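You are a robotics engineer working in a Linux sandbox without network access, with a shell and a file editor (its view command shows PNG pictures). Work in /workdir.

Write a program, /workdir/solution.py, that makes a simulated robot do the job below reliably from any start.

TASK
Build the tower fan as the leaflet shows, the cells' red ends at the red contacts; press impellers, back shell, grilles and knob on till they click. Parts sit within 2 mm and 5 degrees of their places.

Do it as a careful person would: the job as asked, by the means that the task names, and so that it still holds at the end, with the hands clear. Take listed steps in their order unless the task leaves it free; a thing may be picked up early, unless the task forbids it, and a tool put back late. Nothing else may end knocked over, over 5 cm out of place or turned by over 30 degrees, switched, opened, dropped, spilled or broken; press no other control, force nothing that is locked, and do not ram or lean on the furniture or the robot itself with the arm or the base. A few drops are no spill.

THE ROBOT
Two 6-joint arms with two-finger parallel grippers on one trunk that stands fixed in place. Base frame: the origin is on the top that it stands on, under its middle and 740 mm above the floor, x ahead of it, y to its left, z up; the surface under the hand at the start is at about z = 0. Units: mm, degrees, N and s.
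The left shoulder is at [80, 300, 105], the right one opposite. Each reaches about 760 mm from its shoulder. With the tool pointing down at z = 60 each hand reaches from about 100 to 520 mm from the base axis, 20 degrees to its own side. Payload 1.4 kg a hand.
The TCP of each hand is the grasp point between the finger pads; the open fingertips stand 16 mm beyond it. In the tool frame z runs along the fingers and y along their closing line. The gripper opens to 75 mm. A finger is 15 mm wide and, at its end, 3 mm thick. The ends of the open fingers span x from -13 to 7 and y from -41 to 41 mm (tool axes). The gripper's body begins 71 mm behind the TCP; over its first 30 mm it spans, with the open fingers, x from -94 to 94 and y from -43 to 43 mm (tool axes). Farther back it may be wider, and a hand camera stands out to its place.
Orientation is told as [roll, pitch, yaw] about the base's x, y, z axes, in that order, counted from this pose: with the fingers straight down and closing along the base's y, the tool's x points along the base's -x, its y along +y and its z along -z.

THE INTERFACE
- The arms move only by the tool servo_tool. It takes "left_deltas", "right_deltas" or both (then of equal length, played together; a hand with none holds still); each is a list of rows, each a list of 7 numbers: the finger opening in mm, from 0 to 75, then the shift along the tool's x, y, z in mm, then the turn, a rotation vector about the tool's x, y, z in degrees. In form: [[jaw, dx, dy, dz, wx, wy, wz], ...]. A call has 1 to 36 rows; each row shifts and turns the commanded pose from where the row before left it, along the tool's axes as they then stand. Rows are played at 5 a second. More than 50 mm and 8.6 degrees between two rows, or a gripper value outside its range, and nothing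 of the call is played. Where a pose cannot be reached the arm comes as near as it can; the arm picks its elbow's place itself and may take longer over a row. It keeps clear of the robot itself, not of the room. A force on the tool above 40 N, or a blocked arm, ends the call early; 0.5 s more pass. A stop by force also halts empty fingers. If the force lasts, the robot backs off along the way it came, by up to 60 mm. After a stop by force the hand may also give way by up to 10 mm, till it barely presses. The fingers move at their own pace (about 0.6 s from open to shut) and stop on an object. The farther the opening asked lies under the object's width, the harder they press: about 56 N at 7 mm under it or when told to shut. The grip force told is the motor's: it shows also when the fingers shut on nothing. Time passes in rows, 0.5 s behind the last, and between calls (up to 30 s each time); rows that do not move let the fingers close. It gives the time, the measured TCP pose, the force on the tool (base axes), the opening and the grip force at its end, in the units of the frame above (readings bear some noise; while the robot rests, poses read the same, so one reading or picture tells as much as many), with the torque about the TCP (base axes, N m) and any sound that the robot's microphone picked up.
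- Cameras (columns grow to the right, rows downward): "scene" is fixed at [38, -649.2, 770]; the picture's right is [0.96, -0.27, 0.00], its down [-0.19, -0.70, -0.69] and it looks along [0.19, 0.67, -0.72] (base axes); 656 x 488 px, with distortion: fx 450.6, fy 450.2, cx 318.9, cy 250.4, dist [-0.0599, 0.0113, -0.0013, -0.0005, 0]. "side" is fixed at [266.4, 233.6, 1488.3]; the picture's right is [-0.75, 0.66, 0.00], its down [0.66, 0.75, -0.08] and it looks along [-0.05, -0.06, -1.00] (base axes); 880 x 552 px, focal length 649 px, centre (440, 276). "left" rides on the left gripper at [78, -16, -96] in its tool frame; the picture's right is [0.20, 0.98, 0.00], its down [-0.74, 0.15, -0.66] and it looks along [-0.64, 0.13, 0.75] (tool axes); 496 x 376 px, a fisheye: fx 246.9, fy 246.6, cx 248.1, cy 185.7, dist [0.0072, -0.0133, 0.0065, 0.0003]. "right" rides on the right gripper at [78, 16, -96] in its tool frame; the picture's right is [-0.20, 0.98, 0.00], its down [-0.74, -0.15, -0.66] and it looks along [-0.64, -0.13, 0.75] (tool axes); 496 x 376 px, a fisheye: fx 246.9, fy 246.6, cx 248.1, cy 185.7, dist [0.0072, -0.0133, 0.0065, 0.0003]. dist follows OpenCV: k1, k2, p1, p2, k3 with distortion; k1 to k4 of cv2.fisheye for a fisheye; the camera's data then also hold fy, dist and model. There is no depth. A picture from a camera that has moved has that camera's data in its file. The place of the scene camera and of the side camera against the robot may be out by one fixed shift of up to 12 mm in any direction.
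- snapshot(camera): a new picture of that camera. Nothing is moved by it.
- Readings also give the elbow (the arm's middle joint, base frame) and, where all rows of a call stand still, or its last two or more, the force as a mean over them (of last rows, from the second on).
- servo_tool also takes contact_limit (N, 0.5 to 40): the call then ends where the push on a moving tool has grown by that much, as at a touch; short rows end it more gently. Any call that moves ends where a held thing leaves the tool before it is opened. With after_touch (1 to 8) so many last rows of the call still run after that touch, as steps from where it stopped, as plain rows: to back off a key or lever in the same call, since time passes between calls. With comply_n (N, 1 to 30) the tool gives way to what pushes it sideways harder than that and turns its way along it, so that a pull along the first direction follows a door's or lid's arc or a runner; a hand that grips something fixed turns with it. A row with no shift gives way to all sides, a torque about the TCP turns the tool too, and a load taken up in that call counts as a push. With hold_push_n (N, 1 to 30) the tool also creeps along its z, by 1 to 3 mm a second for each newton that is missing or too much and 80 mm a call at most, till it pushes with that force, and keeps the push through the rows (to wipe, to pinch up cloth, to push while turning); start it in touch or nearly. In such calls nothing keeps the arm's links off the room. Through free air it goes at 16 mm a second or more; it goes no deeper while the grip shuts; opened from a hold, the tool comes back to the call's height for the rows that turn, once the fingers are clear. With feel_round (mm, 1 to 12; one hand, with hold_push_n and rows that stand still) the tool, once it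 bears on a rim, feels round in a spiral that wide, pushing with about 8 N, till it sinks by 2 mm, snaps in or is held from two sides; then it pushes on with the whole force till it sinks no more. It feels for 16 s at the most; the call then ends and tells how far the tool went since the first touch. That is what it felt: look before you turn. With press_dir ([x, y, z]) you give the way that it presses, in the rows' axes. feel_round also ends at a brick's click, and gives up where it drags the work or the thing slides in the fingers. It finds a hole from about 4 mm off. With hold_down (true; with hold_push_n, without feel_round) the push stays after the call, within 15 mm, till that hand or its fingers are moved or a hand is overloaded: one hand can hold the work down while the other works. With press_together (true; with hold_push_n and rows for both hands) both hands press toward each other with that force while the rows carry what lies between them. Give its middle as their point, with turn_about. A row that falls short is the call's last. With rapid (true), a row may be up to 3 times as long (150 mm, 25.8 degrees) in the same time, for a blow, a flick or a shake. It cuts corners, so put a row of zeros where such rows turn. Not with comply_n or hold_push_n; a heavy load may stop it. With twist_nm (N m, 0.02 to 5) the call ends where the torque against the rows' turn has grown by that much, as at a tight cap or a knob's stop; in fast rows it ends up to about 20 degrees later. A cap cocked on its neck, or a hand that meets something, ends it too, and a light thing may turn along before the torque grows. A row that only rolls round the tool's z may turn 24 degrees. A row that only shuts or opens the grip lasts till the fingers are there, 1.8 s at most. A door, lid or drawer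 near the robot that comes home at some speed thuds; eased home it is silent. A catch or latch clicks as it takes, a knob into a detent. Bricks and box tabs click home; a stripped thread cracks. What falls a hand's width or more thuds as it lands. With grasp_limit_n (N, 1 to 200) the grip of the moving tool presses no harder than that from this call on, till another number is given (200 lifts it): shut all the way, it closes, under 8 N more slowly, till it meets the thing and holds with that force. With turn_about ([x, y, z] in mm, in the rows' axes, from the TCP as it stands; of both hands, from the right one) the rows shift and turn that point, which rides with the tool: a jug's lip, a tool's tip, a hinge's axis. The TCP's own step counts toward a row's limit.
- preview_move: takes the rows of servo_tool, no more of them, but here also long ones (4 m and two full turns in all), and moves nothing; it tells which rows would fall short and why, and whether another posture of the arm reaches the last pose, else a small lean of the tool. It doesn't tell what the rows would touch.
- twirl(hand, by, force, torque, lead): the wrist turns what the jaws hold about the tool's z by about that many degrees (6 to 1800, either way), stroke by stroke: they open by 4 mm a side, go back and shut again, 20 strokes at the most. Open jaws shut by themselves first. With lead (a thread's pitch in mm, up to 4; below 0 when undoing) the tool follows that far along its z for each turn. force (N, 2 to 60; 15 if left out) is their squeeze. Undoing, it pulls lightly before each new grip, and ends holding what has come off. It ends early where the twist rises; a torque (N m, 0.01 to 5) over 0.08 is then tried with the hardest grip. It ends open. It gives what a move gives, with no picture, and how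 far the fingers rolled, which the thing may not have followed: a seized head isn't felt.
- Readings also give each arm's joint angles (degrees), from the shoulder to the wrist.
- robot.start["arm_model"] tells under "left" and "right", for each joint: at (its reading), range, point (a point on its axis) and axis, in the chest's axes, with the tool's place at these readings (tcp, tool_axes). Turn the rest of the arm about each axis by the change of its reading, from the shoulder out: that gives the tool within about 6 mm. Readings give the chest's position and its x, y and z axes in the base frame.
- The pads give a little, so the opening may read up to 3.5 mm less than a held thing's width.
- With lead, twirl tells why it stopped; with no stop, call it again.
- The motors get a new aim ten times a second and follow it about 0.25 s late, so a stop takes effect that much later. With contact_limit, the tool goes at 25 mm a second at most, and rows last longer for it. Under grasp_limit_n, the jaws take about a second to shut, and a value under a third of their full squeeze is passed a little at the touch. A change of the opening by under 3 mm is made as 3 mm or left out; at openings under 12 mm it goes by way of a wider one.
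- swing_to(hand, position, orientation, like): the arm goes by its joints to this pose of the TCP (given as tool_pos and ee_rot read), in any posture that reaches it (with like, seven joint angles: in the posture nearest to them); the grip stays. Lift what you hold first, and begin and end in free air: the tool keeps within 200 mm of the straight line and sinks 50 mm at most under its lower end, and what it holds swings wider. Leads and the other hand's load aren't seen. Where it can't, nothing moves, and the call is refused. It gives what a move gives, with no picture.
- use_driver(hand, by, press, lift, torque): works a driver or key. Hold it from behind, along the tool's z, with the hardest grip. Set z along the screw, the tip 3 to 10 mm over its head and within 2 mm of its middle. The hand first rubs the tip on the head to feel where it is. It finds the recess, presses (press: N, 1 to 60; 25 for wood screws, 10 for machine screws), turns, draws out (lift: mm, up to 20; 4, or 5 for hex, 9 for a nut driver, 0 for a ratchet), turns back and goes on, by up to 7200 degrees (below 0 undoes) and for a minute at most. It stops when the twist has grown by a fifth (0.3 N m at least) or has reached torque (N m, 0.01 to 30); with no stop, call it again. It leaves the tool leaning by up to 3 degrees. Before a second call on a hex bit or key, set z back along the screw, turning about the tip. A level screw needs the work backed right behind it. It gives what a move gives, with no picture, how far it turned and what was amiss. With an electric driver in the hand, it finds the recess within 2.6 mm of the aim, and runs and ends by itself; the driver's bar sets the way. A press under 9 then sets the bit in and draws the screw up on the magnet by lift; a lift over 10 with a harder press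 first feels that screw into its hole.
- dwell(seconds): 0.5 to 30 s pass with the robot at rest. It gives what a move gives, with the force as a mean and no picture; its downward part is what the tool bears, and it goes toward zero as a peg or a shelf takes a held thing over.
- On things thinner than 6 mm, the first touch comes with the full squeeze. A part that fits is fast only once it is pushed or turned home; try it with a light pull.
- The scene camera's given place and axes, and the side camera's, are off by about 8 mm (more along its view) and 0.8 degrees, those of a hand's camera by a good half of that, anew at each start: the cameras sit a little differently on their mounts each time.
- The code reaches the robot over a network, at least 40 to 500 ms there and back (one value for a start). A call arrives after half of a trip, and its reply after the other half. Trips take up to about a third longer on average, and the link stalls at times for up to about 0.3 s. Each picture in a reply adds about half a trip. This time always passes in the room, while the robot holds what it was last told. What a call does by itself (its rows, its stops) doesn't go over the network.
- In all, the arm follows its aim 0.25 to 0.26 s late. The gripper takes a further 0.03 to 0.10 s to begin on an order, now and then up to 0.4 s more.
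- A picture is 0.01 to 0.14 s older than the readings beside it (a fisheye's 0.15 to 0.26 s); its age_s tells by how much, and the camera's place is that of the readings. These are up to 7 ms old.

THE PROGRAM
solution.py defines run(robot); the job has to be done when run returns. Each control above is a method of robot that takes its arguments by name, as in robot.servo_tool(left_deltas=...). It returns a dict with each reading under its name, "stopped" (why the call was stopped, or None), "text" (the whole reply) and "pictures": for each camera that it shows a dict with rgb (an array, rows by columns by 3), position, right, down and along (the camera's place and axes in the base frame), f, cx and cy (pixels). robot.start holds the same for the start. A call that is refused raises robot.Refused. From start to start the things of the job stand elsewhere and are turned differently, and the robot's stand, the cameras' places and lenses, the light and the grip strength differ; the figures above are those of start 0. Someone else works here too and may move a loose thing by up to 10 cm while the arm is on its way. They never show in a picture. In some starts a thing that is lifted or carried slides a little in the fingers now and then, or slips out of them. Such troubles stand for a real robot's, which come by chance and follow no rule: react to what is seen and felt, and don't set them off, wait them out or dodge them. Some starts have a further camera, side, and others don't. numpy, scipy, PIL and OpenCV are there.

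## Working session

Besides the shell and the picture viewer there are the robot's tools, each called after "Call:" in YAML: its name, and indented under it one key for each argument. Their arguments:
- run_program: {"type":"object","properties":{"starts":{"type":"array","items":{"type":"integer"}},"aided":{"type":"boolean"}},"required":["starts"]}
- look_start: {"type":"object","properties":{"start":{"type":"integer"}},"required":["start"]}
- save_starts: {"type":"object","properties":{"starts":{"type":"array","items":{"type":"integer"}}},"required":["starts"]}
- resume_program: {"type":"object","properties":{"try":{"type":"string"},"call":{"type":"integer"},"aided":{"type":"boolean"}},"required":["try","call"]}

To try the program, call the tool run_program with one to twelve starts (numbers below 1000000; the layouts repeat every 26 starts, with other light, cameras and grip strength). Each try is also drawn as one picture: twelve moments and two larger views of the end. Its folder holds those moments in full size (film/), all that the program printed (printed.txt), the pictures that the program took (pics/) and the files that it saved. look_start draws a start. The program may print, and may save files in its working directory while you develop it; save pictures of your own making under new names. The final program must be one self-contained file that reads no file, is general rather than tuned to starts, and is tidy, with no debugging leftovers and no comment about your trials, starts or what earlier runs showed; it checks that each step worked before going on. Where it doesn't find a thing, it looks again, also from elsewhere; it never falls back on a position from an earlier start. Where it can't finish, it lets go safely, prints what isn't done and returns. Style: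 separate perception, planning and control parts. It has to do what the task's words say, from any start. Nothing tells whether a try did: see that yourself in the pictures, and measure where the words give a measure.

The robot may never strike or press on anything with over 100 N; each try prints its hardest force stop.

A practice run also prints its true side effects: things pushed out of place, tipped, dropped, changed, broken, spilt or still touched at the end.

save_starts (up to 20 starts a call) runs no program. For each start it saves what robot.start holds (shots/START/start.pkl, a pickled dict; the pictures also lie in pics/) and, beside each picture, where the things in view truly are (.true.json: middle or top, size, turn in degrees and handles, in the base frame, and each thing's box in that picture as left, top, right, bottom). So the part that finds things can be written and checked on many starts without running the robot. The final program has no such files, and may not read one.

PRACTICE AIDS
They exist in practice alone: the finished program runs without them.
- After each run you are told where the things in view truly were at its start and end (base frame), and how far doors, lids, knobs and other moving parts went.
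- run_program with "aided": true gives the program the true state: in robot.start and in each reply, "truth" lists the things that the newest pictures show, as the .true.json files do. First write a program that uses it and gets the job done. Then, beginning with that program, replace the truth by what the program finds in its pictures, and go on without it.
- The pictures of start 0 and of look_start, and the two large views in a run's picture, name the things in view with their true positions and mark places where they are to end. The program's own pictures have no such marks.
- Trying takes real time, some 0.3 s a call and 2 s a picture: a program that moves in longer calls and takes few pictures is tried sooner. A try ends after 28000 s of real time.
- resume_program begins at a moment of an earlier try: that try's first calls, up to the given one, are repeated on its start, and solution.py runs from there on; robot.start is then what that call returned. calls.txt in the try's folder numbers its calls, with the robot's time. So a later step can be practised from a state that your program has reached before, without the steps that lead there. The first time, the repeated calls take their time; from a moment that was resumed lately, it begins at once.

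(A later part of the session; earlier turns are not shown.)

```bash
cd /workdir && cat src/a_head.py src/b_kin.py src/c_pic.py src/d_shapes.py
```

```text
"""Builds the tower fan with two arms, by sight from the hand cameras.

Units are mm, degrees and N. Poses are 4x4 matrices. A small change of pose is a
"twist": a shift followed by a rotation vector.
"""
import contextlib
import functools
import itertools
import math
from dataclasses import dataclass, field, replace
from typing import Callable

import cv2
import numpy as np

RAD = math.pi / 180
SIDES = {'left': 1, 'right': -1}


class Trouble(Exception):
    """A step that did not work."""


# ======================================================================= geometry

def rot(vector):
    return cv2.Rodrigues(np.array(vector, float) * RAD)[0]


def rotvec(matrix):
    sine = np.array([matrix[2, 1] - matrix[1, 2], matrix[0, 2] - matrix[2, 0], matrix[1, 0] - matrix[0, 1]]) / 2
    if matrix[0, 0] + matrix[1, 1] + matrix[2, 2] < 2.99:
        return cv2.Rodrigues(np.ascontiguousarray(matrix[:3, :3]))[0].ravel() / RAD
    return sine / np.sinc(math.asin(norm(sine)) / math.pi) / RAD


def pose(shift=(0, 0, 0), turn=(0, 0, 0)):
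    out = np.eye(4)
    out[:3, :3] = rot(turn)
    out[:3, 3] = shift
    return out


def moved(frame, twist):
    return frame @ pose(twist[:3], twist[3:])


def twist_of(frame):
    return np.concatenate([frame[:3, 3], rotvec(frame)])


def inv(frame):
    out = np.eye(4)
    out[:3, :3] = frame[:3, :3].T
    out[:3, 3] = -frame[:3, 3] @ frame[:3, :3]
    return out


def apply(frame, points):
    return np.asarray(points, float) @ frame[:3, :3].T + frame[:3, 3]


def adjoint(frame):
    """Turns a twist given in the frame into one given in its parent."""
    x, y, z = frame[:3, 3] * RAD
    out = np.zeros((6, 6))
    out[:3, :3] = out[3:, 3:] = frame[:3, :3]
    out[:3, 3:] = np.array([[0, -z, y], [z, 0, -x], [-y, x, 0]]) @ frame[:3, :3]
    return out


def norm(vectors):
    return np.sqrt((np.asarray(vectors) ** 2).sum(-1))


def yaw_of(frame):
    return math.atan2(frame[1, 0], frame[0, 0]) / RAD


def tilt_of(frame):
    return math.acos(min(1.0, max(-1.0, frame[2, 2]))) / RAD


def flat(x, y, z=0.0, yaw=0.0):
    return pose((x, y, z), (0, 0, yaw))


def wrap(angle, period=360.0):
    return (angle + period / 2) % period - period / 2


# ===================================================================== kinematics

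DOWN = np.diag([-1.0, 1.0, -1.0, 1.0])                  # the tool with its fingers straight down
ARM_BASE = np.array([60.0, 300.0, 105.0])               # of the left arm; the right one is its mirror image
SHOULDER, UPPER_ARM, FOREARM, FOREARM_BEND, WRIST = 20.0, 264.0, 252.24, 103.76, 74.0
TCP_FROM_WRIST = np.array([44.0, 0.0, 166.3])
JOINT_LOW = np.array([-148.0, -88, 36, -88, 2, -118])   # the elbow is kept from stretching out
JOINT_HIGH = np.array([173.0, 118, 175, 88, 178, 118])


def chain(side, q):
    """A point on each joint's axis, the axes, and the tool's pose."""
    swing = rot((0, 0, -side * q[0]))
    ahead, across, up = swing.T
    lean, rise = q[1] * RAD, (FOREARM_BEND - q[1] - q[2]) * RAD
    base = ARM_BASE * (1, side, 1)
    shoulder = base + SHOULDER * ahead
    elbow = shoulder + UPPER_ARM * (math.sin(lean) * ahead + math.cos(lean) * up)
    knuckle = elbow + FOREARM * (math.cos(rise) * ahead + math.sin(rise) * up)
    pitched = swing @ rot((0, q[1] + q[2] + q[3] - 180, 0))
    wrist = knuckle - WRIST * pitched[:, 2]
    tool = np.eye(4)
    tool[:3, :3] = pitched @ rot((side * (q[4] - 90), 0, 0)) @ rot((0, 0, side * q[5])) @ DOWN[:3, :3]
    tool[:3, 3] = wrist + tool[:3, :3] @ TCP_FROM_WRIST
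    points = np.array([base, shoulder, elbow, knuckle, wrist, wrist])
    axes = np.array([-side * up, across, across, across, side * pitched[:, 0], -side * tool[:3, 2]])
    return points, axes, tool


def forward(side, q):
    return chain(side, q)[2]


def jacobian(side, q, at):
    """Shift of the point `at` and turn of the tool, in base axes, for a degree of each joint."""
    points, axes, _ = chain(side, q)
    return np.vstack([np.cross(axes, at - points).T * RAD, axes.T])


def inverse(side, tool):
    """The joint angles for a pose of the tool, or None beyond the arm's length."""
    wrist = tool[:3, 3] - tool[:3, :3] @ TCP_FROM_WRIST - ARM_BASE * (1, side, 1)
    heading = math.atan2(wrist[1], wrist[0]) / RAD
    m = rot((0, 0, -heading)) @ tool[:3, :3] @ DOWN[:3, :3]
    pitch, roll, spin = math.atan2(m[0, 2], m[2, 2]), -math.asin(m[1, 2]), math.atan2(m[1, 0], m[1, 1])
    out = math.hypot(wrist[0], wrist[1]) - SHOULDER + WRIST * math.sin(pitch)
    up = wrist[2] + WRIST * math.cos(pitch)
    span = math.hypot(out, up)
    if not 30 < span < UPPER_ARM + FOREARM - 6:
        return None
    lean = math.atan2(out, up) - math.acos((UPPER_ARM ** 2 + span ** 2 - FOREARM ** 2) / (2 * UPPER_ARM * span))
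    rise = math.atan2(up - UPPER_ARM * math.cos(lean), out - UPPER_ARM * math.sin(lean))
    return np.array([-side * heading, lean / RAD, FOREARM_BEND - (lean + rise) / RAD,
                     180 - FOREARM_BEND + (pitch + rise) / RAD, 90 + side * roll / RAD, side * spin / RAD])


def joint_margin(q):
    return -99.0 if q is None else min((q - JOINT_LOW).min(), (JOINT_HIGH - q).min())


def read_tool(reply, hand):
    roll, pitch, yaw = reply[hand + '_ee_rot']
    return flat(*reply[hand + '_tool_pos'], yaw) @ pose(turn=(0, pitch, 0)) @ pose(turn=(roll, 0, 0)) @ DOWN


def read_joints(reply, hand):
    """The joint readings, made finer by the reading of the tool's pose."""
    q = np.delete(np.array(reply[hand + '_joint angles'], float), 2)
    told, model = read_tool(reply, hand), forward(SIDES[hand], q)
    weight = np.repeat([10.0, 25.0], 3)
    miss = np.concatenate([told[:3, 3] - model[:3, 3], rotvec(told @ inv(model))]) * weight
    slope = jacobian(SIDES[hand], q, model[:3, 3]) * weight[:, None]
    return q + np.linalg.solve(slope.T @ slope + np.eye(6) * 800, slope.T @ miss)


# ================================================== perception: pictures and edges

class Picture:
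    """One picture of a hand's fisheye camera, with the readings that belong to it."""

    def __init__(self, data, jaw):
        self.rgb = cv2.GaussianBlur(data['rgb'].astype(np.float32), (0, 0), 0.6)
        self.focal = np.array([data['f'], data.get('fy', data['f'])])
        self.centre = np.array([data['cx'], data['cy']])
        self.bend = np.array([*data['dist'][::-1], 1.0])
        self.size = np.array(self.rgb.shape[1::-1])
        self.jaw = jaw
        self.hidden = np.ones(self.rgb.shape[:2], np.uint8)
        cv2.circle(self.hidden, tuple(self.centre.astype(int)), int(1.08 * self.focal[0]), 0, -1)
        self.hidden[:3] = self.hidden[-3:] = self.hidden[:, :3] = self.hidden[:, -3:] = 1

    def project(self, points):
        """Pixels of points that are given in the camera's frame."""
        off = np.hypot(points[..., 0], points[..., 1]) + 1e-9
        angle = np.arctan2(off, points[..., 2])
        scale = angle * np.polyval(self.bend, np.minimum(angle, 1.3) ** 2) / off
        return points[..., :2] * scale[..., None] * self.focal + self.centre

    def rays(self, pixels):
        plane = (np.asarray(pixels, float) - self.centre) / self.focal
        angle = off = norm(plane) + 1e-9
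        for _ in range(3):
            angle = off / np.polyval(self.bend, angle ** 2)
        return np.concatenate([plane * (np.sin(angle) / off)[..., None], np.cos(angle)[..., None]], -1)

    def lookup(self, image, pixels):
        at = np.clip(np.rint(pixels), 0, self.size - 1).astype(int)
        return image[at[..., 1], at[..., 0]]

    def sample(self, pixels):
        return cv2.remap(self.rgb, pixels.astype(np.float32), None, cv2.INTER_LINEAR, borderMode=cv2.BORDER_REPLICATE)

    def cover(self, mask, points, margin):
        """Marks in the mask the hull of points that are given in the camera's frame."""
        hull = cv2.convexHull(np.rint(self.project(points)).astype(np.int32))
        cv2.fillConvexPoly(mask, hull, 1)
        if margin:
            cv2.polylines(mask, [hull], True, 1, 2 * margin)

    def find_edges(self, pixels, normals, tint, reach):
        """How far along each normal the nearest good edge lies, and its strength.

        The tint of an edge is the way that the colour changes along its normal; zeros stand for any change.
        """
        steps = np.arange(-reach - 1, reach + 1.1, 0.5)
        line = pixels[:, None] + steps[:, None] * normals[:, None]
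        aside = normals[:, None, ::-1] * (1, -1)
        profile = (self.sample(line - aside) + self.sample(line) + self.sample(line + aside)) / 3
        change = profile[:, 2:] - profile[:, :-2]
        slope = np.where(tint.any(1)[:, None], (change * tint[:, None]).sum(2), norm(change) / math.sqrt(3))
        before, middle, after = slope[:, :-2], slope[:, 1:-1], slope[:, 2:]
        steps = steps[2:-2]
        merit = np.where((middle >= before) & (middle > after), middle * np.exp(-0.5 * (steps / reach) ** 2), 0)
        pick = np.arange(len(pixels)), merit.argmax(1)
        before, middle, after = before[pick], middle[pick], after[pick]
        offset = steps[pick[1]] + 0.25 * (before - after) / np.minimum(before - 2 * middle + after, -1e-6)
        found = merit[pick] > 0
        return np.where(found, offset, 0), np.where(found, middle, 0)


# An outline is an array with a row for each point of a thing's edges: the point, the edge's direction, and its
# tint, which is how the colour on the edge's left differs from that on its right.
ANY, BRIGHT = (0, 0, 0), (1 / 3, 1 / 3, 1 / 3)
RED, GREEN, BLUE = (1, 0, 0), (0, 1, 0), (0, 0, 1)


def edge_rows(points, directions, tint):
    return np.hstack([points, np.broadcast_to(directions, points.shape), np.broadcast_to(tint, points.shape)])


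def polyline(corners, spacing, tint):
    rows = []
    for start, end in itertools.pairwise(np.array(corners, float)):
        length = norm(end - start)
        count = max(1, round(length / spacing))
        rows.append(edge_rows(start + np.outer((np.arange(count) + 0.5) / count, end - start),
                              (end - start) / length, tint))
    return np.vstack(rows)


def arc(centre, radius, spacing, tint, start=0.0, end=360.0):
    """A level arc; seen from above, its inside is on the left when the angle grows."""
    count = max(1, round(abs(end - start) * RAD * radius / spacing))
    angle = (start + (end - start) * (np.arange(count) + 0.5) / count) * RAD
    x, y, z = np.cos(angle), np.sin(angle), np.zeros(count)
    return edge_rows(centre + radius * np.stack([x, y, z], 1), np.sign(end - start) * np.stack([-y, x, z], 1), tint)


def match_outline(picture, outline, seen_at, reach, hidden):
    """Matches an outline, whose pose in the camera's frame is seen_at, with the picture's edges.

    Gives for each point in view: how far off its edge lies, the edge's strength, and how the point moves
    across the edge with a twist of the thing.
    """
    points = apply(seen_at, outline[:, :3])
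    pixels = picture.project(points)
    shown = picture.lookup(hidden, pixels) == 0
    outline, points, pixels = outline[shown], points[shown], pixels[shown]
    if not len(outline):
        return np.zeros(0), np.zeros(0), np.zeros((0, 6))
    drift = (picture.project(points[:, None] + 0.01 * seen_at[:3, :3].T) - pixels[:, None]) / 0.01
    along = (outline[:, 3:6, None] * drift).sum(1)
    normals = along[:, ::-1] * (1, -1) / (norm(along)[:, None] + 1e-9)
    offset, strength = picture.find_edges(pixels, normals, outline[:, 6:], reach)
    slope = (drift * normals[:, None]).sum(2)
    return offset, strength, np.hstack([slope, np.cross(outline[:, :3], slope) * RAD])


def edge_weights(offset, strength, reach):
    """Weak and far edges count little."""
    spread = max(0.45, reach / 3.5)
    return np.clip(strength / 6 - 0.3, 0, 1) / (spread ** 2 + offset ** 2) * (abs(offset) < 4 * spread)


# ================================================== perception: shapes of the parts
#
# A part's frame lies in the middle of its underside, with z up. The front shell's lies in its top face, with x
# toward the round end. Each outline function takes the camera's place in that frame and a spacing of the points.
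# A tube (inner radius, outer radius, low, high) is an upright solid that may hide edges.

SHELL_TOP = 25.0                                        # height of the front shell's top face above the table
SHELL_END, SHELL_HALF, SHELL_WALL = 153.55, 30.15, 2.75
WELLS, WELL_RADIUS, BAY_END = (-0.5, 61.5, 123.5), 25.55, -31.0
BOARD_X = -131.5
BACK_TOP, COLLAR_TOP = 37.4, 42.2
CELL_RADIUS = 8.75
YELLOW, LIME, LEAF, NAVY = (0.5, 0.5, -1), (0, 1, -0.4), (-1, 1, 0), (-0.7, 0, 0.7)
PALE, MINT, CRIMSON = (0, 0.3, 0.7), (-0.4, 0.7, 0.5), (0.7, -0.7, 0)

MOTOR_TUBES = [(19.2, 25.1, 0, 27.5), (19.2, 21.3, 27.5, 31.6), (-1, 12, 0, 24)]
DUCT_TUBES = [(21.5, 25.9, 0, 3), (18, 23.4, 3, 14), (16.9, 22.3, 14, 25.2)]
COLLAR_TUBES = [(23.1, 26.5, BACK_TOP, COLLAR_TOP)]
BOARD_TUBES = [(-1, 9, 1, 14), (-1, 4.5, 14, 51)]


def ring(radius, z, spacing, tint, x=0.0, y=0.0):
    """A level circle, with the tint inside it or, for a radius below 0, outside."""
    return arc((x, y, z), abs(radius), spacing, tint, 0, math.copysign(360, radius))


def bearing(point):
    return math.atan2(point[1], point[0]) / RAD


def flanks(eye, radius, low, high, spacing, tint, foot=True):
    """The two sides of an upright cylinder, and the near part of its foot."""
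    away = math.hypot(eye[0], eye[1])
    if away < radius * 1.15:
        return np.zeros((0, 9))
    heading, half = bearing(eye), math.acos(radius / away) / RAD
    first, last = (radius * rot((0, 0, heading + turn))[:2, 0] for turn in (-half, half))
    rows = [polyline([(*first, high), (*first, low)], spacing * 1.5, tint),
            polyline([(*last, low), (*last, high)], spacing * 1.5, tint)]
    if foot:
        rows.append(arc((0, 0, low), radius, spacing, tint, heading - half, heading + half))
    return np.vstack(rows)


def placed(frame, outline):
    return np.hstack([apply(frame, outline[:, :3]), outline[:, 3:6] @ frame[:3, :3].T, outline[:, 6:]])


def in_sight(outline, eye, tubes, frame=np.eye(4)):
    """The outline without the points that tubes, which stand in the frame, hide from the eye."""
    points = apply(inv(frame), outline[:, :3])
    ray = apply(inv(frame), eye) - points
    nearest = -(points[:, :2] * ray[:, :2]).sum(1) / ((ray[:, :2] ** 2).sum(1) + 1e-9)
    hidden = np.zeros(len(points), bool)
    for inner, outer, low, high in tubes:
        first, last = np.sort(np.clip((np.array([[low], [high]]) - points[:, 2]) / (ray[:, 2] + 1e-9), 0, 1), 0)
        *ends, least = (norm(points[:, :2] + part[:, None] * ray[:, :2])
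                        for part in (first, last, np.clip(nearest, first, last)))
        hidden |= (last > first + 1e-3) & (least < outer - 0.4) & (np.maximum(*ends) > inner + 0.4)
    return outline[~hidden]


def silhouette(eye, patches, spacing, tint):
    """The outer edge, as the eye sees it, of a small body that is made of flat patches."""
    ahead = patches.mean((0, 1)) - eye
    scale, right = 5 * norm(ahead), np.cross(ahead, (0.01, 0, 1))
    axes = np.array([right, np.cross(ahead, right), ahead])
    axes /= norm(axes)[:, None]
    seen = (patches - eye) @ axes.T
    depth = np.zeros((260, 260), np.float32)
    for corners, far in zip(np.rint((seen[..., :2] / seen[..., 2:] * scale + 130) * 16), seen[..., 2].mean(1)):
        cv2.fillConvexPoly(depth, corners.astype(np.int32), float(far), shift=4)
    edge = max(cv2.findContours((depth > 0).astype(np.uint8), cv2.RETR_EXTERNAL, cv2.CHAIN_APPROX_NONE)[0], key=len)
    edge, before, after = (np.roll(edge[:, 0], shift, 0)[::max(1, round(3 * spacing))] for shift in (0, 4, -4))
    smooth = ((before - edge) * (after - edge)).sum(1) < -0.8 * norm(before - edge) * norm(after - edge)
    points = np.hstack([(edge - 130) / scale, np.ones((len(edge), 1))]) * depth[edge[:, 1], edge[:, 0], None]
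    along = (after - before) / (norm(after - before)[:, None] + 1e-9)
    return edge_rows(points @ axes + eye, along @ axes[:2], tint)[smooth]


def shell_rim(z, spacing, tint):
    end, half = -SHELL_END, SHELL_HALF
    return np.vstack([polyline([(WELLS[2], half, z), (end + 3, half, z)], spacing, tint),
                      polyline([(end, half - 3, z), (end, 3 - half, z)], spacing, tint),
                      polyline([(end + 3, -half, z), (WELLS[2], -half, z)], spacing, tint),
                      arc((WELLS[2], 0, z), half, spacing, tint, -90, 90)])


def front_outline(eye, spacing, wells=WELLS):
    end, half = SHELL_WALL - SHELL_END, SHELL_HALF - SHELL_WALL
    bay = polyline([(BAY_END, -half, 0), (end, -half, 0), (end, half, 0), (BAY_END, half, 0), (BAY_END, -half, 0)],
                   spacing * 1.5, BLUE)
    return np.vstack([shell_rim(0, spacing * 1.5, BLUE), bay] + [ring(-WELL_RADIUS, 0, spacing, BLUE, x) for x in wells])


def back_outline(eye, spacing, collars=WELLS):
    foot = shell_rim(0, spacing * 1.5, NAVY)
    facing = ((eye - foot[:, :3]) * foot[:, [4, 3, 5]] * (1, -1, 0)).sum(1) > 0.1 * norm(eye - foot[:, :3])
    outline = np.vstack([shell_rim(BACK_TOP, spacing * 1.5, BLUE), foot[facing],
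                         ring(-4.8, BACK_TOP, spacing / 2, BLUE, BOARD_X)]
                        + [ring(-23.1, COLLAR_TOP, spacing, BLUE, x) for x in collars])
    for x in WELLS:
        outline = in_sight(outline, eye, COLLAR_TUBES, flat(x, 0))
    return outline


def motor_outline(eye, spacing):
    shoulder = [arc((0, 0, 27.5), 25.1, spacing, PALE, bearing(eye) + turn, bearing(eye) + turn + 65)
                for turn in (75, -140)]
    outline = np.vstack([ring(-19.2, 31.6, spacing, PALE), flanks(eye, 25.1, 0, 27.5, spacing, PALE)] + shoulder)
    return in_sight(outline, eye, MOTOR_TUBES)


def duct_outline(eye, spacing):
    skirt = arc((0, 0, 2.95), 25.9, spacing * 1.5, MINT, bearing(eye) - 90, bearing(eye) + 90)
    return np.vstack([ring(-16.87, 25.2, spacing, MINT), ring(22.26, 25.2, spacing, MINT), skirt])


def grille_outline(eye, spacing):
    return np.vstack([ring(29.23, 11.2, spacing, PALE), ring(-26.2, 11.2, spacing * 1.5, PALE),
                      flanks(eye, 29.23, 0, 11.2, spacing * 1.5, PALE)])


def knob_outline(eye, spacing):
    return np.vstack([ring(11.07, 13.75, spacing / 1.5, PALE), flanks(eye, 11.07, 0, 13.75, spacing / 1.5, PALE)])


def impeller_patches():
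    """A conical hub with a dome, and seven helical blades."""
    def surface(radius, angle, z):
        grid = np.stack(np.broadcast_arrays(radius * np.cos(angle * RAD), radius * np.sin(angle * RAD), z), -1)
        return np.stack([grid[:-1, :-1], grid[:-1, 1:], grid[1:, 1:], grid[1:, :-1]], 2).reshape(-1, 4, 3)

    hub = np.array([[14.45, 0], [8.7, 11.35], [7.5, 13.05], [4.35, 14.3], [0, 14.75]])
    rise = np.linspace(0, 1, 4)
    radius = 7.7 + np.array([[0], [0.5], [1]]) * (11.1 - 2.35 * rise)
    blades = [surface(radius, 360 / 7 * blade + 54.5 * (rise - 0.5) + face / radius / RAD, 12.9 * rise - 0.4)
              for blade in range(7) for face in (-0.83, 0.83)]
    return np.vstack([surface(hub[:, :1], np.arange(0, 361, 22.5), hub[:, 1:])] + blades)


IMPELLER_PATCHES = impeller_patches()


def impeller_outline(eye, spacing):
    return silhouette(eye, IMPELLER_PATCHES, spacing, YELLOW)


CELL_AXIS = pose((0, 0, 8.6), (0, -90, 0))              # its z points to the red end, which lies toward -x


def cell_outline(eye, spacing):
    eye = apply(inv(CELL_AXIS), eye)

    def hoop(z, far_side, way, tint):
        middle = bearing(eye) + 180 * far_side
        return arc((0, 0, z), CELL_RADIUS, spacing / 1.5, tint, middle - 65 * way, middle + 65 * way)

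    ends = [hoop(z, eye[2] / z > 1, 1 if eye[2] > z else -1, tint) for z, tint in ((-31.7, LIME), (31.6, CRIMSON))]
    return placed(CELL_AXIS, np.vstack([flanks(eye, CELL_RADIUS, -30.5, 23.3, spacing, LIME, False),
                                        hoop(24.3, False, 1, CRIMSON)] + ends))


def board_outline(eye, spacing):
    edge = polyline([(-15, -23, 0.9), (15, -23, 0.9), (15, 23, 0.9), (-15, 23, 0.9), (-15, -23, 0.9)], spacing, LEAF)
    holes = [ring(-2.3, 0.9, spacing / 1.5, LEAF, 0, y) for y in (-17, 17)]
    return in_sight(np.vstack([edge] + holes), eye, BOARD_TUBES)


@dataclass(frozen=True, eq=False)
class Kind:
    name: str
    outline: Callable
    colour: str
    period: float                                       # a turn by this angle leaves it the same; 0 if it is round
    bodies: list                                        # upright cylinders (x, y, radius, height) that fill it


def in_line(half_length, radius, height):
    return [(x, 0, radius, height) for x in np.linspace(radius - half_length, half_length - radius, 9)]


MOTOR = Kind('motor', motor_outline, 'pale', 0, [(0, 0, 25, 31.6)])
IMPELLER = Kind('impeller', impeller_outline, 'yellow', 360 / 7, [(0, 0, 18.7, 14.7)])
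DUCT = Kind('duct', duct_outline, 'pale', 0, [(0, 0, 26, 3), (0, 0, 23.5, 25.5)])
CELL = Kind('cell', cell_outline, 'lime', 360, in_line(32.5, CELL_RADIUS, 17.3))
BOARD = Kind('board', board_outline, 'leaf', 180, [(0, -10, 17, 3), (0, 10, 17, 3), (0, 0, 8, 14), (0, 0, 3.5, 51)])
BACK = Kind('back shell', back_outline, 'blue', 360, in_line(SHELL_END + 3, 31.5, COLLAR_TOP))
GRILLE = Kind('grille', grille_outline, 'pale', 0, [(0, 0, 29.3, 11.8)])
KNOB = Kind('knob', knob_outline, 'pale', 0, [(0, 0, 11.2, 15)])
KIT = {MOTOR: 3, IMPELLER: 3, DUCT: 3, CELL: 2, BOARD: 1, BACK: 1, GRILLE: 3, KNOB: 1}
```

```bash
cd /workdir && cat src/e_fit.py src/f_rig.py src/g_find.py
```

```text
# ============================================================ perception: fitting

class Fit:
    """A thing's pose in the camera's frame, and how well the picture bears it out."""

    def __init__(self, seen_at, information, matched, shown, total):
        self.seen_at, self.information, self.matched = seen_at, information, matched
        self.support = matched / max(shown, 1)
        self.shown = shown / max(total, 1)


def outline_for(outline_of, seen_at, coarseness=1.0):
    eye = inv(seen_at)[:3, 3]
    return outline_of(eye, coarseness * max(1.0, norm(eye) / 120))


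def fit_outline(picture, outline_of, expected, spread, reaches, hidden=None, start=None, coarseness=1.0):
    """Fits a thing that is expected at a pose in the camera's frame, give or take a twist of the size spread.

    Blur moves all edges a little toward their darker sides; that shift is fitted along with the pose.
    """
    hidden = picture.hidden if hidden is None else hidden
    seen_at = expected if start is None else start
    prior = np.diag(1 / np.square([*spread, 0.15]))
    for count, reach in enumerate(reaches):
        if count % 3 == 0:
            outline = outline_for(outline_of, seen_at, coarseness)
        offset, strength, slope = match_outline(picture, outline, seen_at, reach, hidden)
        slope = np.hstack([slope, np.ones((len(slope), 1))])
        pull, step = prior @ np.append(twist_of(inv(seen_at) @ expected), 0), np.zeros(7)
        for _ in range(2):
            weight = 0.25 * edge_weights(offset - slope @ step, strength, reach)
            information = slope.T @ (slope * weight[:, None])
            step = np.linalg.solve(information + prior, slope.T @ (weight * offset) + pull)
        seen_at = moved(seen_at, step[:6])
    matched = np.sum((abs(offset - slope @ step) < 0.85) & (strength > 2.5))
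    shared = information[6, :6]
    information = information[:6, :6] - np.outer(shared, shared) / (information[6, 6] + prior[6, 6])
    return Fit(seen_at, information, matched, len(offset), len(outline))


def closing_in(reach):
    """Search widths in pixels, from reach down to the finest."""
    return [max(2, round(reach * 0.72 ** step)) for step in range(3 + round(math.log(reach / 2) / 0.33))]


def seek(picture, outline_of, seen_at, reach, hidden):
    """Shifts a pose across the view, by up to reach pixels, till its outline lies on edges. Gives a score, too."""
    outline = placed(seen_at, outline_for(outline_of, seen_at, 2.0))
    pixels = picture.project(outline[:, :3])
    along = picture.project(outline[:, :3] + 0.01 * outline[:, 3:6]) - pixels
    across = 2 * along[:, ::-1] * (1, -1) / (norm(along)[:, None] + 1e-9)
    steps = 2.0 * np.arange(-math.ceil(reach / 2), math.ceil(reach / 2) + 1)
    shifts = np.stack(np.meshgrid(steps, steps), -1).reshape(-1, 1, 2)
    change = (picture.sample(pixels + shifts + across) - picture.sample(pixels + shifts - across)) * outline[:, 6:]
    scores = (np.clip(change.sum(2) / 20, -0.5, 1) * (picture.lookup(hidden, pixels + shifts) == 0)).mean(1)
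    middle = outline[:, :3].mean(0)
    there = picture.rays(picture.project(middle) + shifts[scores.argmax(), 0]) * norm(middle)
    return scores.max(), pose(there - middle) @ seen_at


# A finger's corners, with y counted outward from its pad: the tip, then up its outer edge, and up its back edge.
FINGER_FRONT = np.array([[4.8, 0, 16.2], [6.4, 1.8, 13.6], [7.0, 6.4, -13.5], [7.4, 23.2, -54.6], [4.5, 23.4, -61.8]])
FINGER_BACK = np.array([[-56.0, 1.7, -43.4], [-8.2, -0.4, 14.1], [4.8, 0, 16.2]])


def finger(corners, jaw, side):
    return (corners + (0, jaw / 2, 0)) * (1, side, 1)


def finger_outline(jaw):
    edges = [FINGER_FRONT, FINGER_BACK] if jaw > 60 else [FINGER_FRONT]
    return np.vstack([polyline(finger(corners, jaw, side), 2, np.multiply(RED, side))
                      for side in (-1, 1) for corners in edges])


def hide_hand(picture, mount):
    """Marks what the hand itself covers in the picture."""
    tool = inv(mount)
    for side in (-1, 1):
        tip = np.vstack([FINGER_FRONT[:3], FINGER_BACK[1:], (-31, 0, -16)])
        root = np.vstack([FINGER_FRONT[2:], (-31, 0, -16), (-80, 0, -68), (-60, 20, -68), (8, 23, -68), (8, 0, -68)])
        for corners in (tip, root):
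            picture.cover(picture.hidden, apply(tool, finger(corners, picture.jaw, side)), 2)
    plate = [(x, y, z) for x, z in ((7, -69), (7, -95), (-40, -69)) for y in np.linspace(-52, 52, 5)]
    picture.cover(picture.hidden, apply(tool, plate), 3)


def fit_mount(pictures, nominal):
    """Where the camera sits on the tool, from the fingers' outlines. Gives the pose and its information matrix."""
    prior = np.diag(1 / np.square([4, 4, 7, 0.5, 0.5, 0.5]))
    best = (-1, nominal, prior)
    for depth in (0, -8, 8):
        mount = moved(nominal, (0, 0, depth, 0, 0, 0))
        for reach in [20] + closing_in(20):
            information, pull, matched = prior.copy(), prior @ twist_of(inv(mount) @ nominal), 0
            for picture in pictures:
                offset, strength, slope = match_outline(picture, finger_outline(picture.jaw), inv(mount), reach,
                                                        picture.hidden)
                weight = edge_weights(offset, strength, reach) * 0.1 / len(pictures)
                slope = -slope @ adjoint(mount)
                information += slope.T @ (slope * weight[:, None])
                pull += slope.T @ (weight * offset)
                matched += np.sum((abs(offset) < 0.7) & (strength > 2.5))
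            mount = moved(mount, np.linalg.solve(information, pull))
        best = max(best, (matched, mount, information), key=lambda found: found[0])
    return best[1:]


# ======================================================= perception: self-calibration

class Rig:
    """Turns an arm's readings into true poses of its tool and camera.

    Its unknowns are, six each: the joints' offsets, their play, and small errors in the poses of the arm's base,
    of the fingers on the wrist, and of the camera on the tool.
    """
    EXPECTED = np.array([0, 0.7, 0, 0, 0, 0] + [0.15, 0.05, 0.02, 0.06, 0.12, 0.09] + [0, 0, -2, 0, -0.9, 0]
                        + [1, 0.4, -2.9, 0, 0, 0] + [0] * 6)
    SPREAD = np.array([1, 1, 1, 3, 3, 3] + [0.03] * 6 + [15, 15, 6, 0.3, 0.3, 0.2] + [1, 1, 1.5, 0.3, 0.3, 0.1] + [4] * 6)

    def __init__(self, side, home):
        """The readings of the TCP's place are nearly true at the joint angles home."""
        self.side = side
        self.values = self.EXPECTED.copy()
        self.seen_mount = flat(78, -16 * side, -96, 90 - 11.6 * side) @ pose(turn=(-41, 0, 0))
        self.adjust(0)
        at_home = adjoint(inv(forward(side, home)))[:3] @ self.camera_slope(home, np.zeros(6))
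        at_home[:, 24:] = 0
        self.prior = np.diag(1 / self.SPREAD ** 2) + at_home.T @ at_home / 1.5 ** 2

    def learn_mount(self, pictures):
        self.seen_mount, self.prior[24:, 24:] = fit_mount(pictures, self.seen_mount)
        self.adjust(0)

    def adjust(self, change):
        self.values = self.values + change
        self.offset, self.play = self.values[:6], self.values[6:12]
        foot = pose(ARM_BASE * (1, self.side, 1))
        self.base = moved(foot, self.values[12:18]) @ inv(foot)
        self.fingers = moved(np.eye(4), self.values[18:24])
        self.mount = moved(self.seen_mount, self.values[24:])

    def angles(self, q, way):
        """The links' angles, for readings q and the way (-1 to 1) that each joint last turned."""
        return q + self.offset - self.play * way

    def tool(self, angles):
        return self.base @ forward(self.side, angles) @ self.fingers

    def solve(self, tool):
        return inverse(self.side, inv(self.base) @ tool @ inv(self.fingers))

    def camera(self, q, way):
        return self.tool(self.angles(q, way)) @ self.mount

    def camera_slope(self, q, way):
        """The camera's twist, in the base frame, for a unit of each unknown."""
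        angles = self.angles(q, way)
        joints, tool = jacobian(self.side, angles, np.zeros(3)), self.tool(angles)
        return np.hstack([joints, -joints * way, adjoint(pose(ARM_BASE * (1, self.side, 1))), adjoint(tool),
                          adjoint(tool @ self.mount)])


def calibrate(rigs, places, sightings, rounds):
    """Adjusts the rigs, and the level poses of the things in places, to the sightings (view, thing, fit)."""
    size = len(Rig.SPREAD)
    first = {rig: size * n for n, rig in enumerate(rigs)}
    first.update({thing: size * len(rigs) + 3 * n for n, thing in enumerate(places)})
    total = size * len(rigs) + 3 * len(places)
    floor = np.diag(np.square([0.25] * 3 + [0.12] * 3))
    for count in range(rounds):
        information, pull = np.eye(total) * 1e-3, np.zeros(total)
        for rig in rigs:
            own = slice(first[rig], first[rig] + size)
            information[own, own] = rig.prior
            pull[own] = rig.prior @ (Rig.EXPECTED - rig.values)
        slopes = {view: (view.camera, view.rig.camera_slope(view.q, view.way)) for view in {s[0] for s in sightings}}
        for view, thing, fit in sightings:
            camera, slope = slopes[view]
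            seen = camera @ fit.seen_at
            miss = twist_of(inv(seen) @ places[thing])
            slope = np.hstack([adjoint(inv(seen)) @ slope, -np.eye(6)[:, [0, 1, 5]]])
            weight = np.linalg.solve(np.eye(6) + fit.information @ floor, fit.information)
            weight /= 1 + miss @ weight @ miss / (12 * 8.0 ** max(0, rounds - count - 2))
            own = np.r_[first[view.rig]:first[view.rig] + size, first[thing]:first[thing] + 3]
            information[np.ix_(own, own)] += slope.T @ weight @ slope
            pull[own] += slope.T @ weight @ miss
        change = np.linalg.solve(information, pull)
        for rig in rigs:
            rig.adjust(change[first[rig]:first[rig] + size])
        for thing in places:
            x, y, yaw = change[first[thing]:first[thing] + 3]
            places[thing] = places[thing] @ flat(x, y, 0, yaw)


class View:
    """A picture, with the readings of the arm that took it."""

    def __init__(self, picture, rig, q, way):
        self.picture, self.rig, self.q, self.way = picture, rig, q, way

    @property
    def camera(self):
        return self.rig.camera(self.q, self.way)

    def on_level(self, pixels, z):
        """The points at the height z that show at these pixels."""
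        camera = self.camera
        rays = self.picture.rays(pixels) @ camera[:3, :3].T
        return camera[:3, 3] + rays * ((z - camera[2, 3]) / np.minimum(rays[..., 2:], -0.05))


# ===================================================== perception: finding the parts

CRADLE_HEIGHT = 8.0                                     # a cell may lie in a cradle


@functools.lru_cache(24)
def colour_masks(picture):
    """Which pixels have the table's colour, and which that of some part."""
    light = np.log(picture.rgb + 8)
    tone = np.stack([light[..., 1], light[..., 1] - light[..., 0], light[..., 2] - light[..., 1]], -1)
    brown = (picture.hidden == 0) & (abs(tone[..., 1] + 0.15) < 0.15) & (abs(tone[..., 2] + 0.2) < 0.14)
    table = np.median(tone[brown][::7], 0) if brown.sum() > 3000 else np.array([4.65, -0.13, -0.15])
    bright, green, blue = (tone - table).transpose(2, 0, 1)
    return {'table': (abs(bright) < 0.45) & (abs(green) < 0.1) & (abs(blue) < 0.11),
            'pale': (bright > 0.22) & (blue > 0.02) & (blue < 0.4) & (green > 0) & (green < 0.35),
            'yellow': (blue < -0.4) & (green < 0.12) & (green > -0.35),
            'lime': (blue < -0.17) & (green > 0.14) & (bright > 0.15),
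            'leaf': (green > 0.35) & (blue < 0.05) & (bright < 0.4),
            'blue': green + blue > 0.7}


def from_above(view, colour, places):
    """Which of the places show the colour, and which are in plain sight."""
    points = apply(inv(view.camera), places)
    pixels = view.picture.project(points)
    plain = (view.picture.lookup(view.picture.hidden, pixels) == 0) & (points[..., 2] > 0)
    return view.picture.lookup(colour_masks(view.picture)[colour], pixels) & plain, plain


def grid(centre, half, cell, z):
    steps = cell * np.arange(-round(half / cell), round(half / cell) + 1)
    return np.stack(np.broadcast_arrays(centre[0] + steps[:, None], centre[1] + steps, z), -1)


def spread_over(values, kernel):
    return cv2.filter2D(values.astype(np.float32), -1, kernel.astype(np.float32), borderType=cv2.BORDER_CONSTANT)


def blue_bars(view):
    """Rough poses of the blue bars of a shell's size in a view, the likeliest first."""
    places, patch = grid(view.camera[:2, 3], 450, 6, 30), grid((0, 0), SHELL_END + 30, 6, 0)
    blue, plain = from_above(view, 'blue', places)
    if blue.sum() < 70:
        return []
    yaws, scores = np.arange(0, 180, 6), []
    for yaw in yaws:
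        along, across, _ = abs(patch @ rot((0, 0, yaw))).transpose(2, 0, 1)
        inside, around = (along < SHELL_END) & (across < SHELL_HALF), (along < SHELL_END + 25) & (across < 50)
        scores.append(spread_over(blue, 2.7 * inside - around) - spread_over(plain, 0.7 * inside))
    best, which = np.max(scores, 0), np.argmax(scores, 0)
    bars = []
    while len(bars) < 2 and best.max() > 60:
        at = np.unravel_index(best.argmax(), best.shape)
        bars.append(flat(*places[at][:2], 0, yaws[which[at]]))
        local = apply(inv(bars[-1]), places)
        best[(abs(local[..., 0]) < 2 * SHELL_END) & (abs(local[..., 1]) < 55)] = 0
    return bars


def fit_bar(view, outline_of, guesses, spread=(25, 15, 12, 3, 3, 5)):
    """The best fit of a shell's outline, starting from each of some rough poses."""
    world = inv(view.camera)
    rough = [fit_outline(view.picture, outline_of, world @ guess, spread, (14, 11, 8, 6, 4, 3), coarseness=3)
             for guess in guesses]
    best = max(rough, key=lambda fit: fit.matched * fit.support)
    return fit_outline(view.picture, outline_of, best.seen_at, spread, (6, 4, 3, 2))


def find_shell(views, outline_of, z, taken=None):
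    """A shell's rough pose, from views that may be out by some degrees, or None. It isn't near the pose taken."""
    found = []
    for view in sorted(views, key=lambda view: -colour_masks(view.picture)['blue'].sum()):
        for bar in blue_bars(view):
            if taken is not None and abs((inv(taken) @ bar)[1, 3]) < 45:
                continue
            fit = fit_bar(view, outline_of, [bar @ flat(x, 0, z, yaw) for yaw in (0, 180) for x in (0, -30, 30)])
            if fit.support > 0.8 and fit.shown > 0.3:
                found.append((fit.shown * fit.support ** 8, levelled(view.camera @ fit.seen_at, z)))
                if fit.support > 0.92 and fit.shown > 0.5:
                    return found[-1][1]
    return max(found, key=lambda item: item[0])[1] if found else None


def sight_front_shell(view, shell, widely):
    """A fit of the empty front shell near its known pose, or None."""
    shifts = itertools.product((0, -25, 25), (0, -20, 20)) if widely else [(0, 0)]
    fit = fit_bar(view, front_outline, [shell @ flat(x, y) for x, y in shifts])
    near = norm((view.camera @ fit.seen_at - shell)[:3, 3]) < (45 if widely else 15)
    return fit if near and fit.support > 0.72 and fit.shown > 0.2 else None


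def levelled(frame, z):
    return flat(frame[0, 3], frame[1, 3], z, yaw_of(frame))


def sight(view, kind, guess, doubt, yaws=(0,), hidden=None):
    """The best fit of a part that lies level, within doubt mm of the guess and turned by one of the yaws."""
    picture, world = view.picture, inv(view.camera)
    hidden = picture.hidden if hidden is None else hidden
    if kind is BACK:
        return fit_bar(view, kind.outline, [guess], (doubt, doubt, 3, 1, 1, 3))
    reach = doubt * picture.focal[0] / norm((world @ guess)[:3, 3])
    starts = sorted((seek(picture, kind.outline, world @ guess @ flat(0, 0, 0, yaw), reach, hidden) for yaw in yaws),
                    key=lambda start: -start[0])
    fits = [fit_outline(picture, kind.outline, world @ levelled(view.camera @ start, guess[2, 3]),
                        (doubt, doubt, 1 + doubt / 6, 0.4, 0.4, 8), (5, 4, 3, 2, 2), hidden, start)
            for _, start in starts[:2]]
    return max(fits, key=lambda fit: fit.support)


def blobs(view, colour, inner, outer, z, least):
    """Places where a ring or spot of the colour, with these radii and at that height, stands out."""
    places = grid(view.camera[:2, 3], 340, 3.5, z)
    (coloured, plain), (table, _) = from_above(view, colour, places), from_above(view, 'table', places)
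    radius = norm(grid((0, 0), outer + 30, 3.5, 0))
    within, around, beyond = (radius >= inner) & (radius <= outer), abs(radius - outer - 14) < 4, radius > outer + 16

    def share(mask, kernel):
        return spread_over(mask, kernel) / (spread_over(plain, kernel) + 0.05 * kernel.sum())

    likely = (spread_over(plain, within) > 0.6 * within.sum()) & (share(table, beyond) > 0.15)
    score = cv2.GaussianBlur((share(coloured, within) - 1.2 * share(coloured, around)) * likely, (0, 0), 0.7)
    return places[(score > least) & (score >= cv2.dilate(score, (radius < outer + 6).astype(np.uint8))), :2]


# Kinds that look alike from afar, and the inner radius, outer radius, height and least contrast of their spot.
SPOTS = [((MOTOR, DUCT, GRILLE), 14, 25, 22, 0.17), ((KNOB,), 0, 11, 12, 0.5), ((IMPELLER,), 0, 16, 7, 0.35),
         ((CELL,), 0, 16, 12, 0.25), ((BOARD,), 0, 20, 1, 0.2)]


def detect(view, kinds):
    """The small parts of these kinds that a view shows plainly, as (kind, pose, merit)."""
    found = []
    for alike, *spot in SPOTS:
        if not set(alike) & set(kinds):
            continue
        for x, y in blobs(view, alike[0].colour, *spot):
            tries = [(kind, sight(view, kind, flat(x, y, CRADLE_HEIGHT / 2 * (kind is CELL)), 12,
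                                  np.arange(0, kind.period or 1, 10))) for kind in alike]
            kind, fit = max(tries, key=lambda tried: tried[1].support)
            seen = view.camera @ fit.seen_at
            if kind in kinds and fit.support > 0.7 and fit.shown > 0.6 and abs(seen[2, 3]) < 12 and tilt_of(seen) < 3:
                found.append((kind, seen, fit.support ** 3 * fit.shown * 200 / norm(fit.seen_at[:3, 3])))
    return found
```

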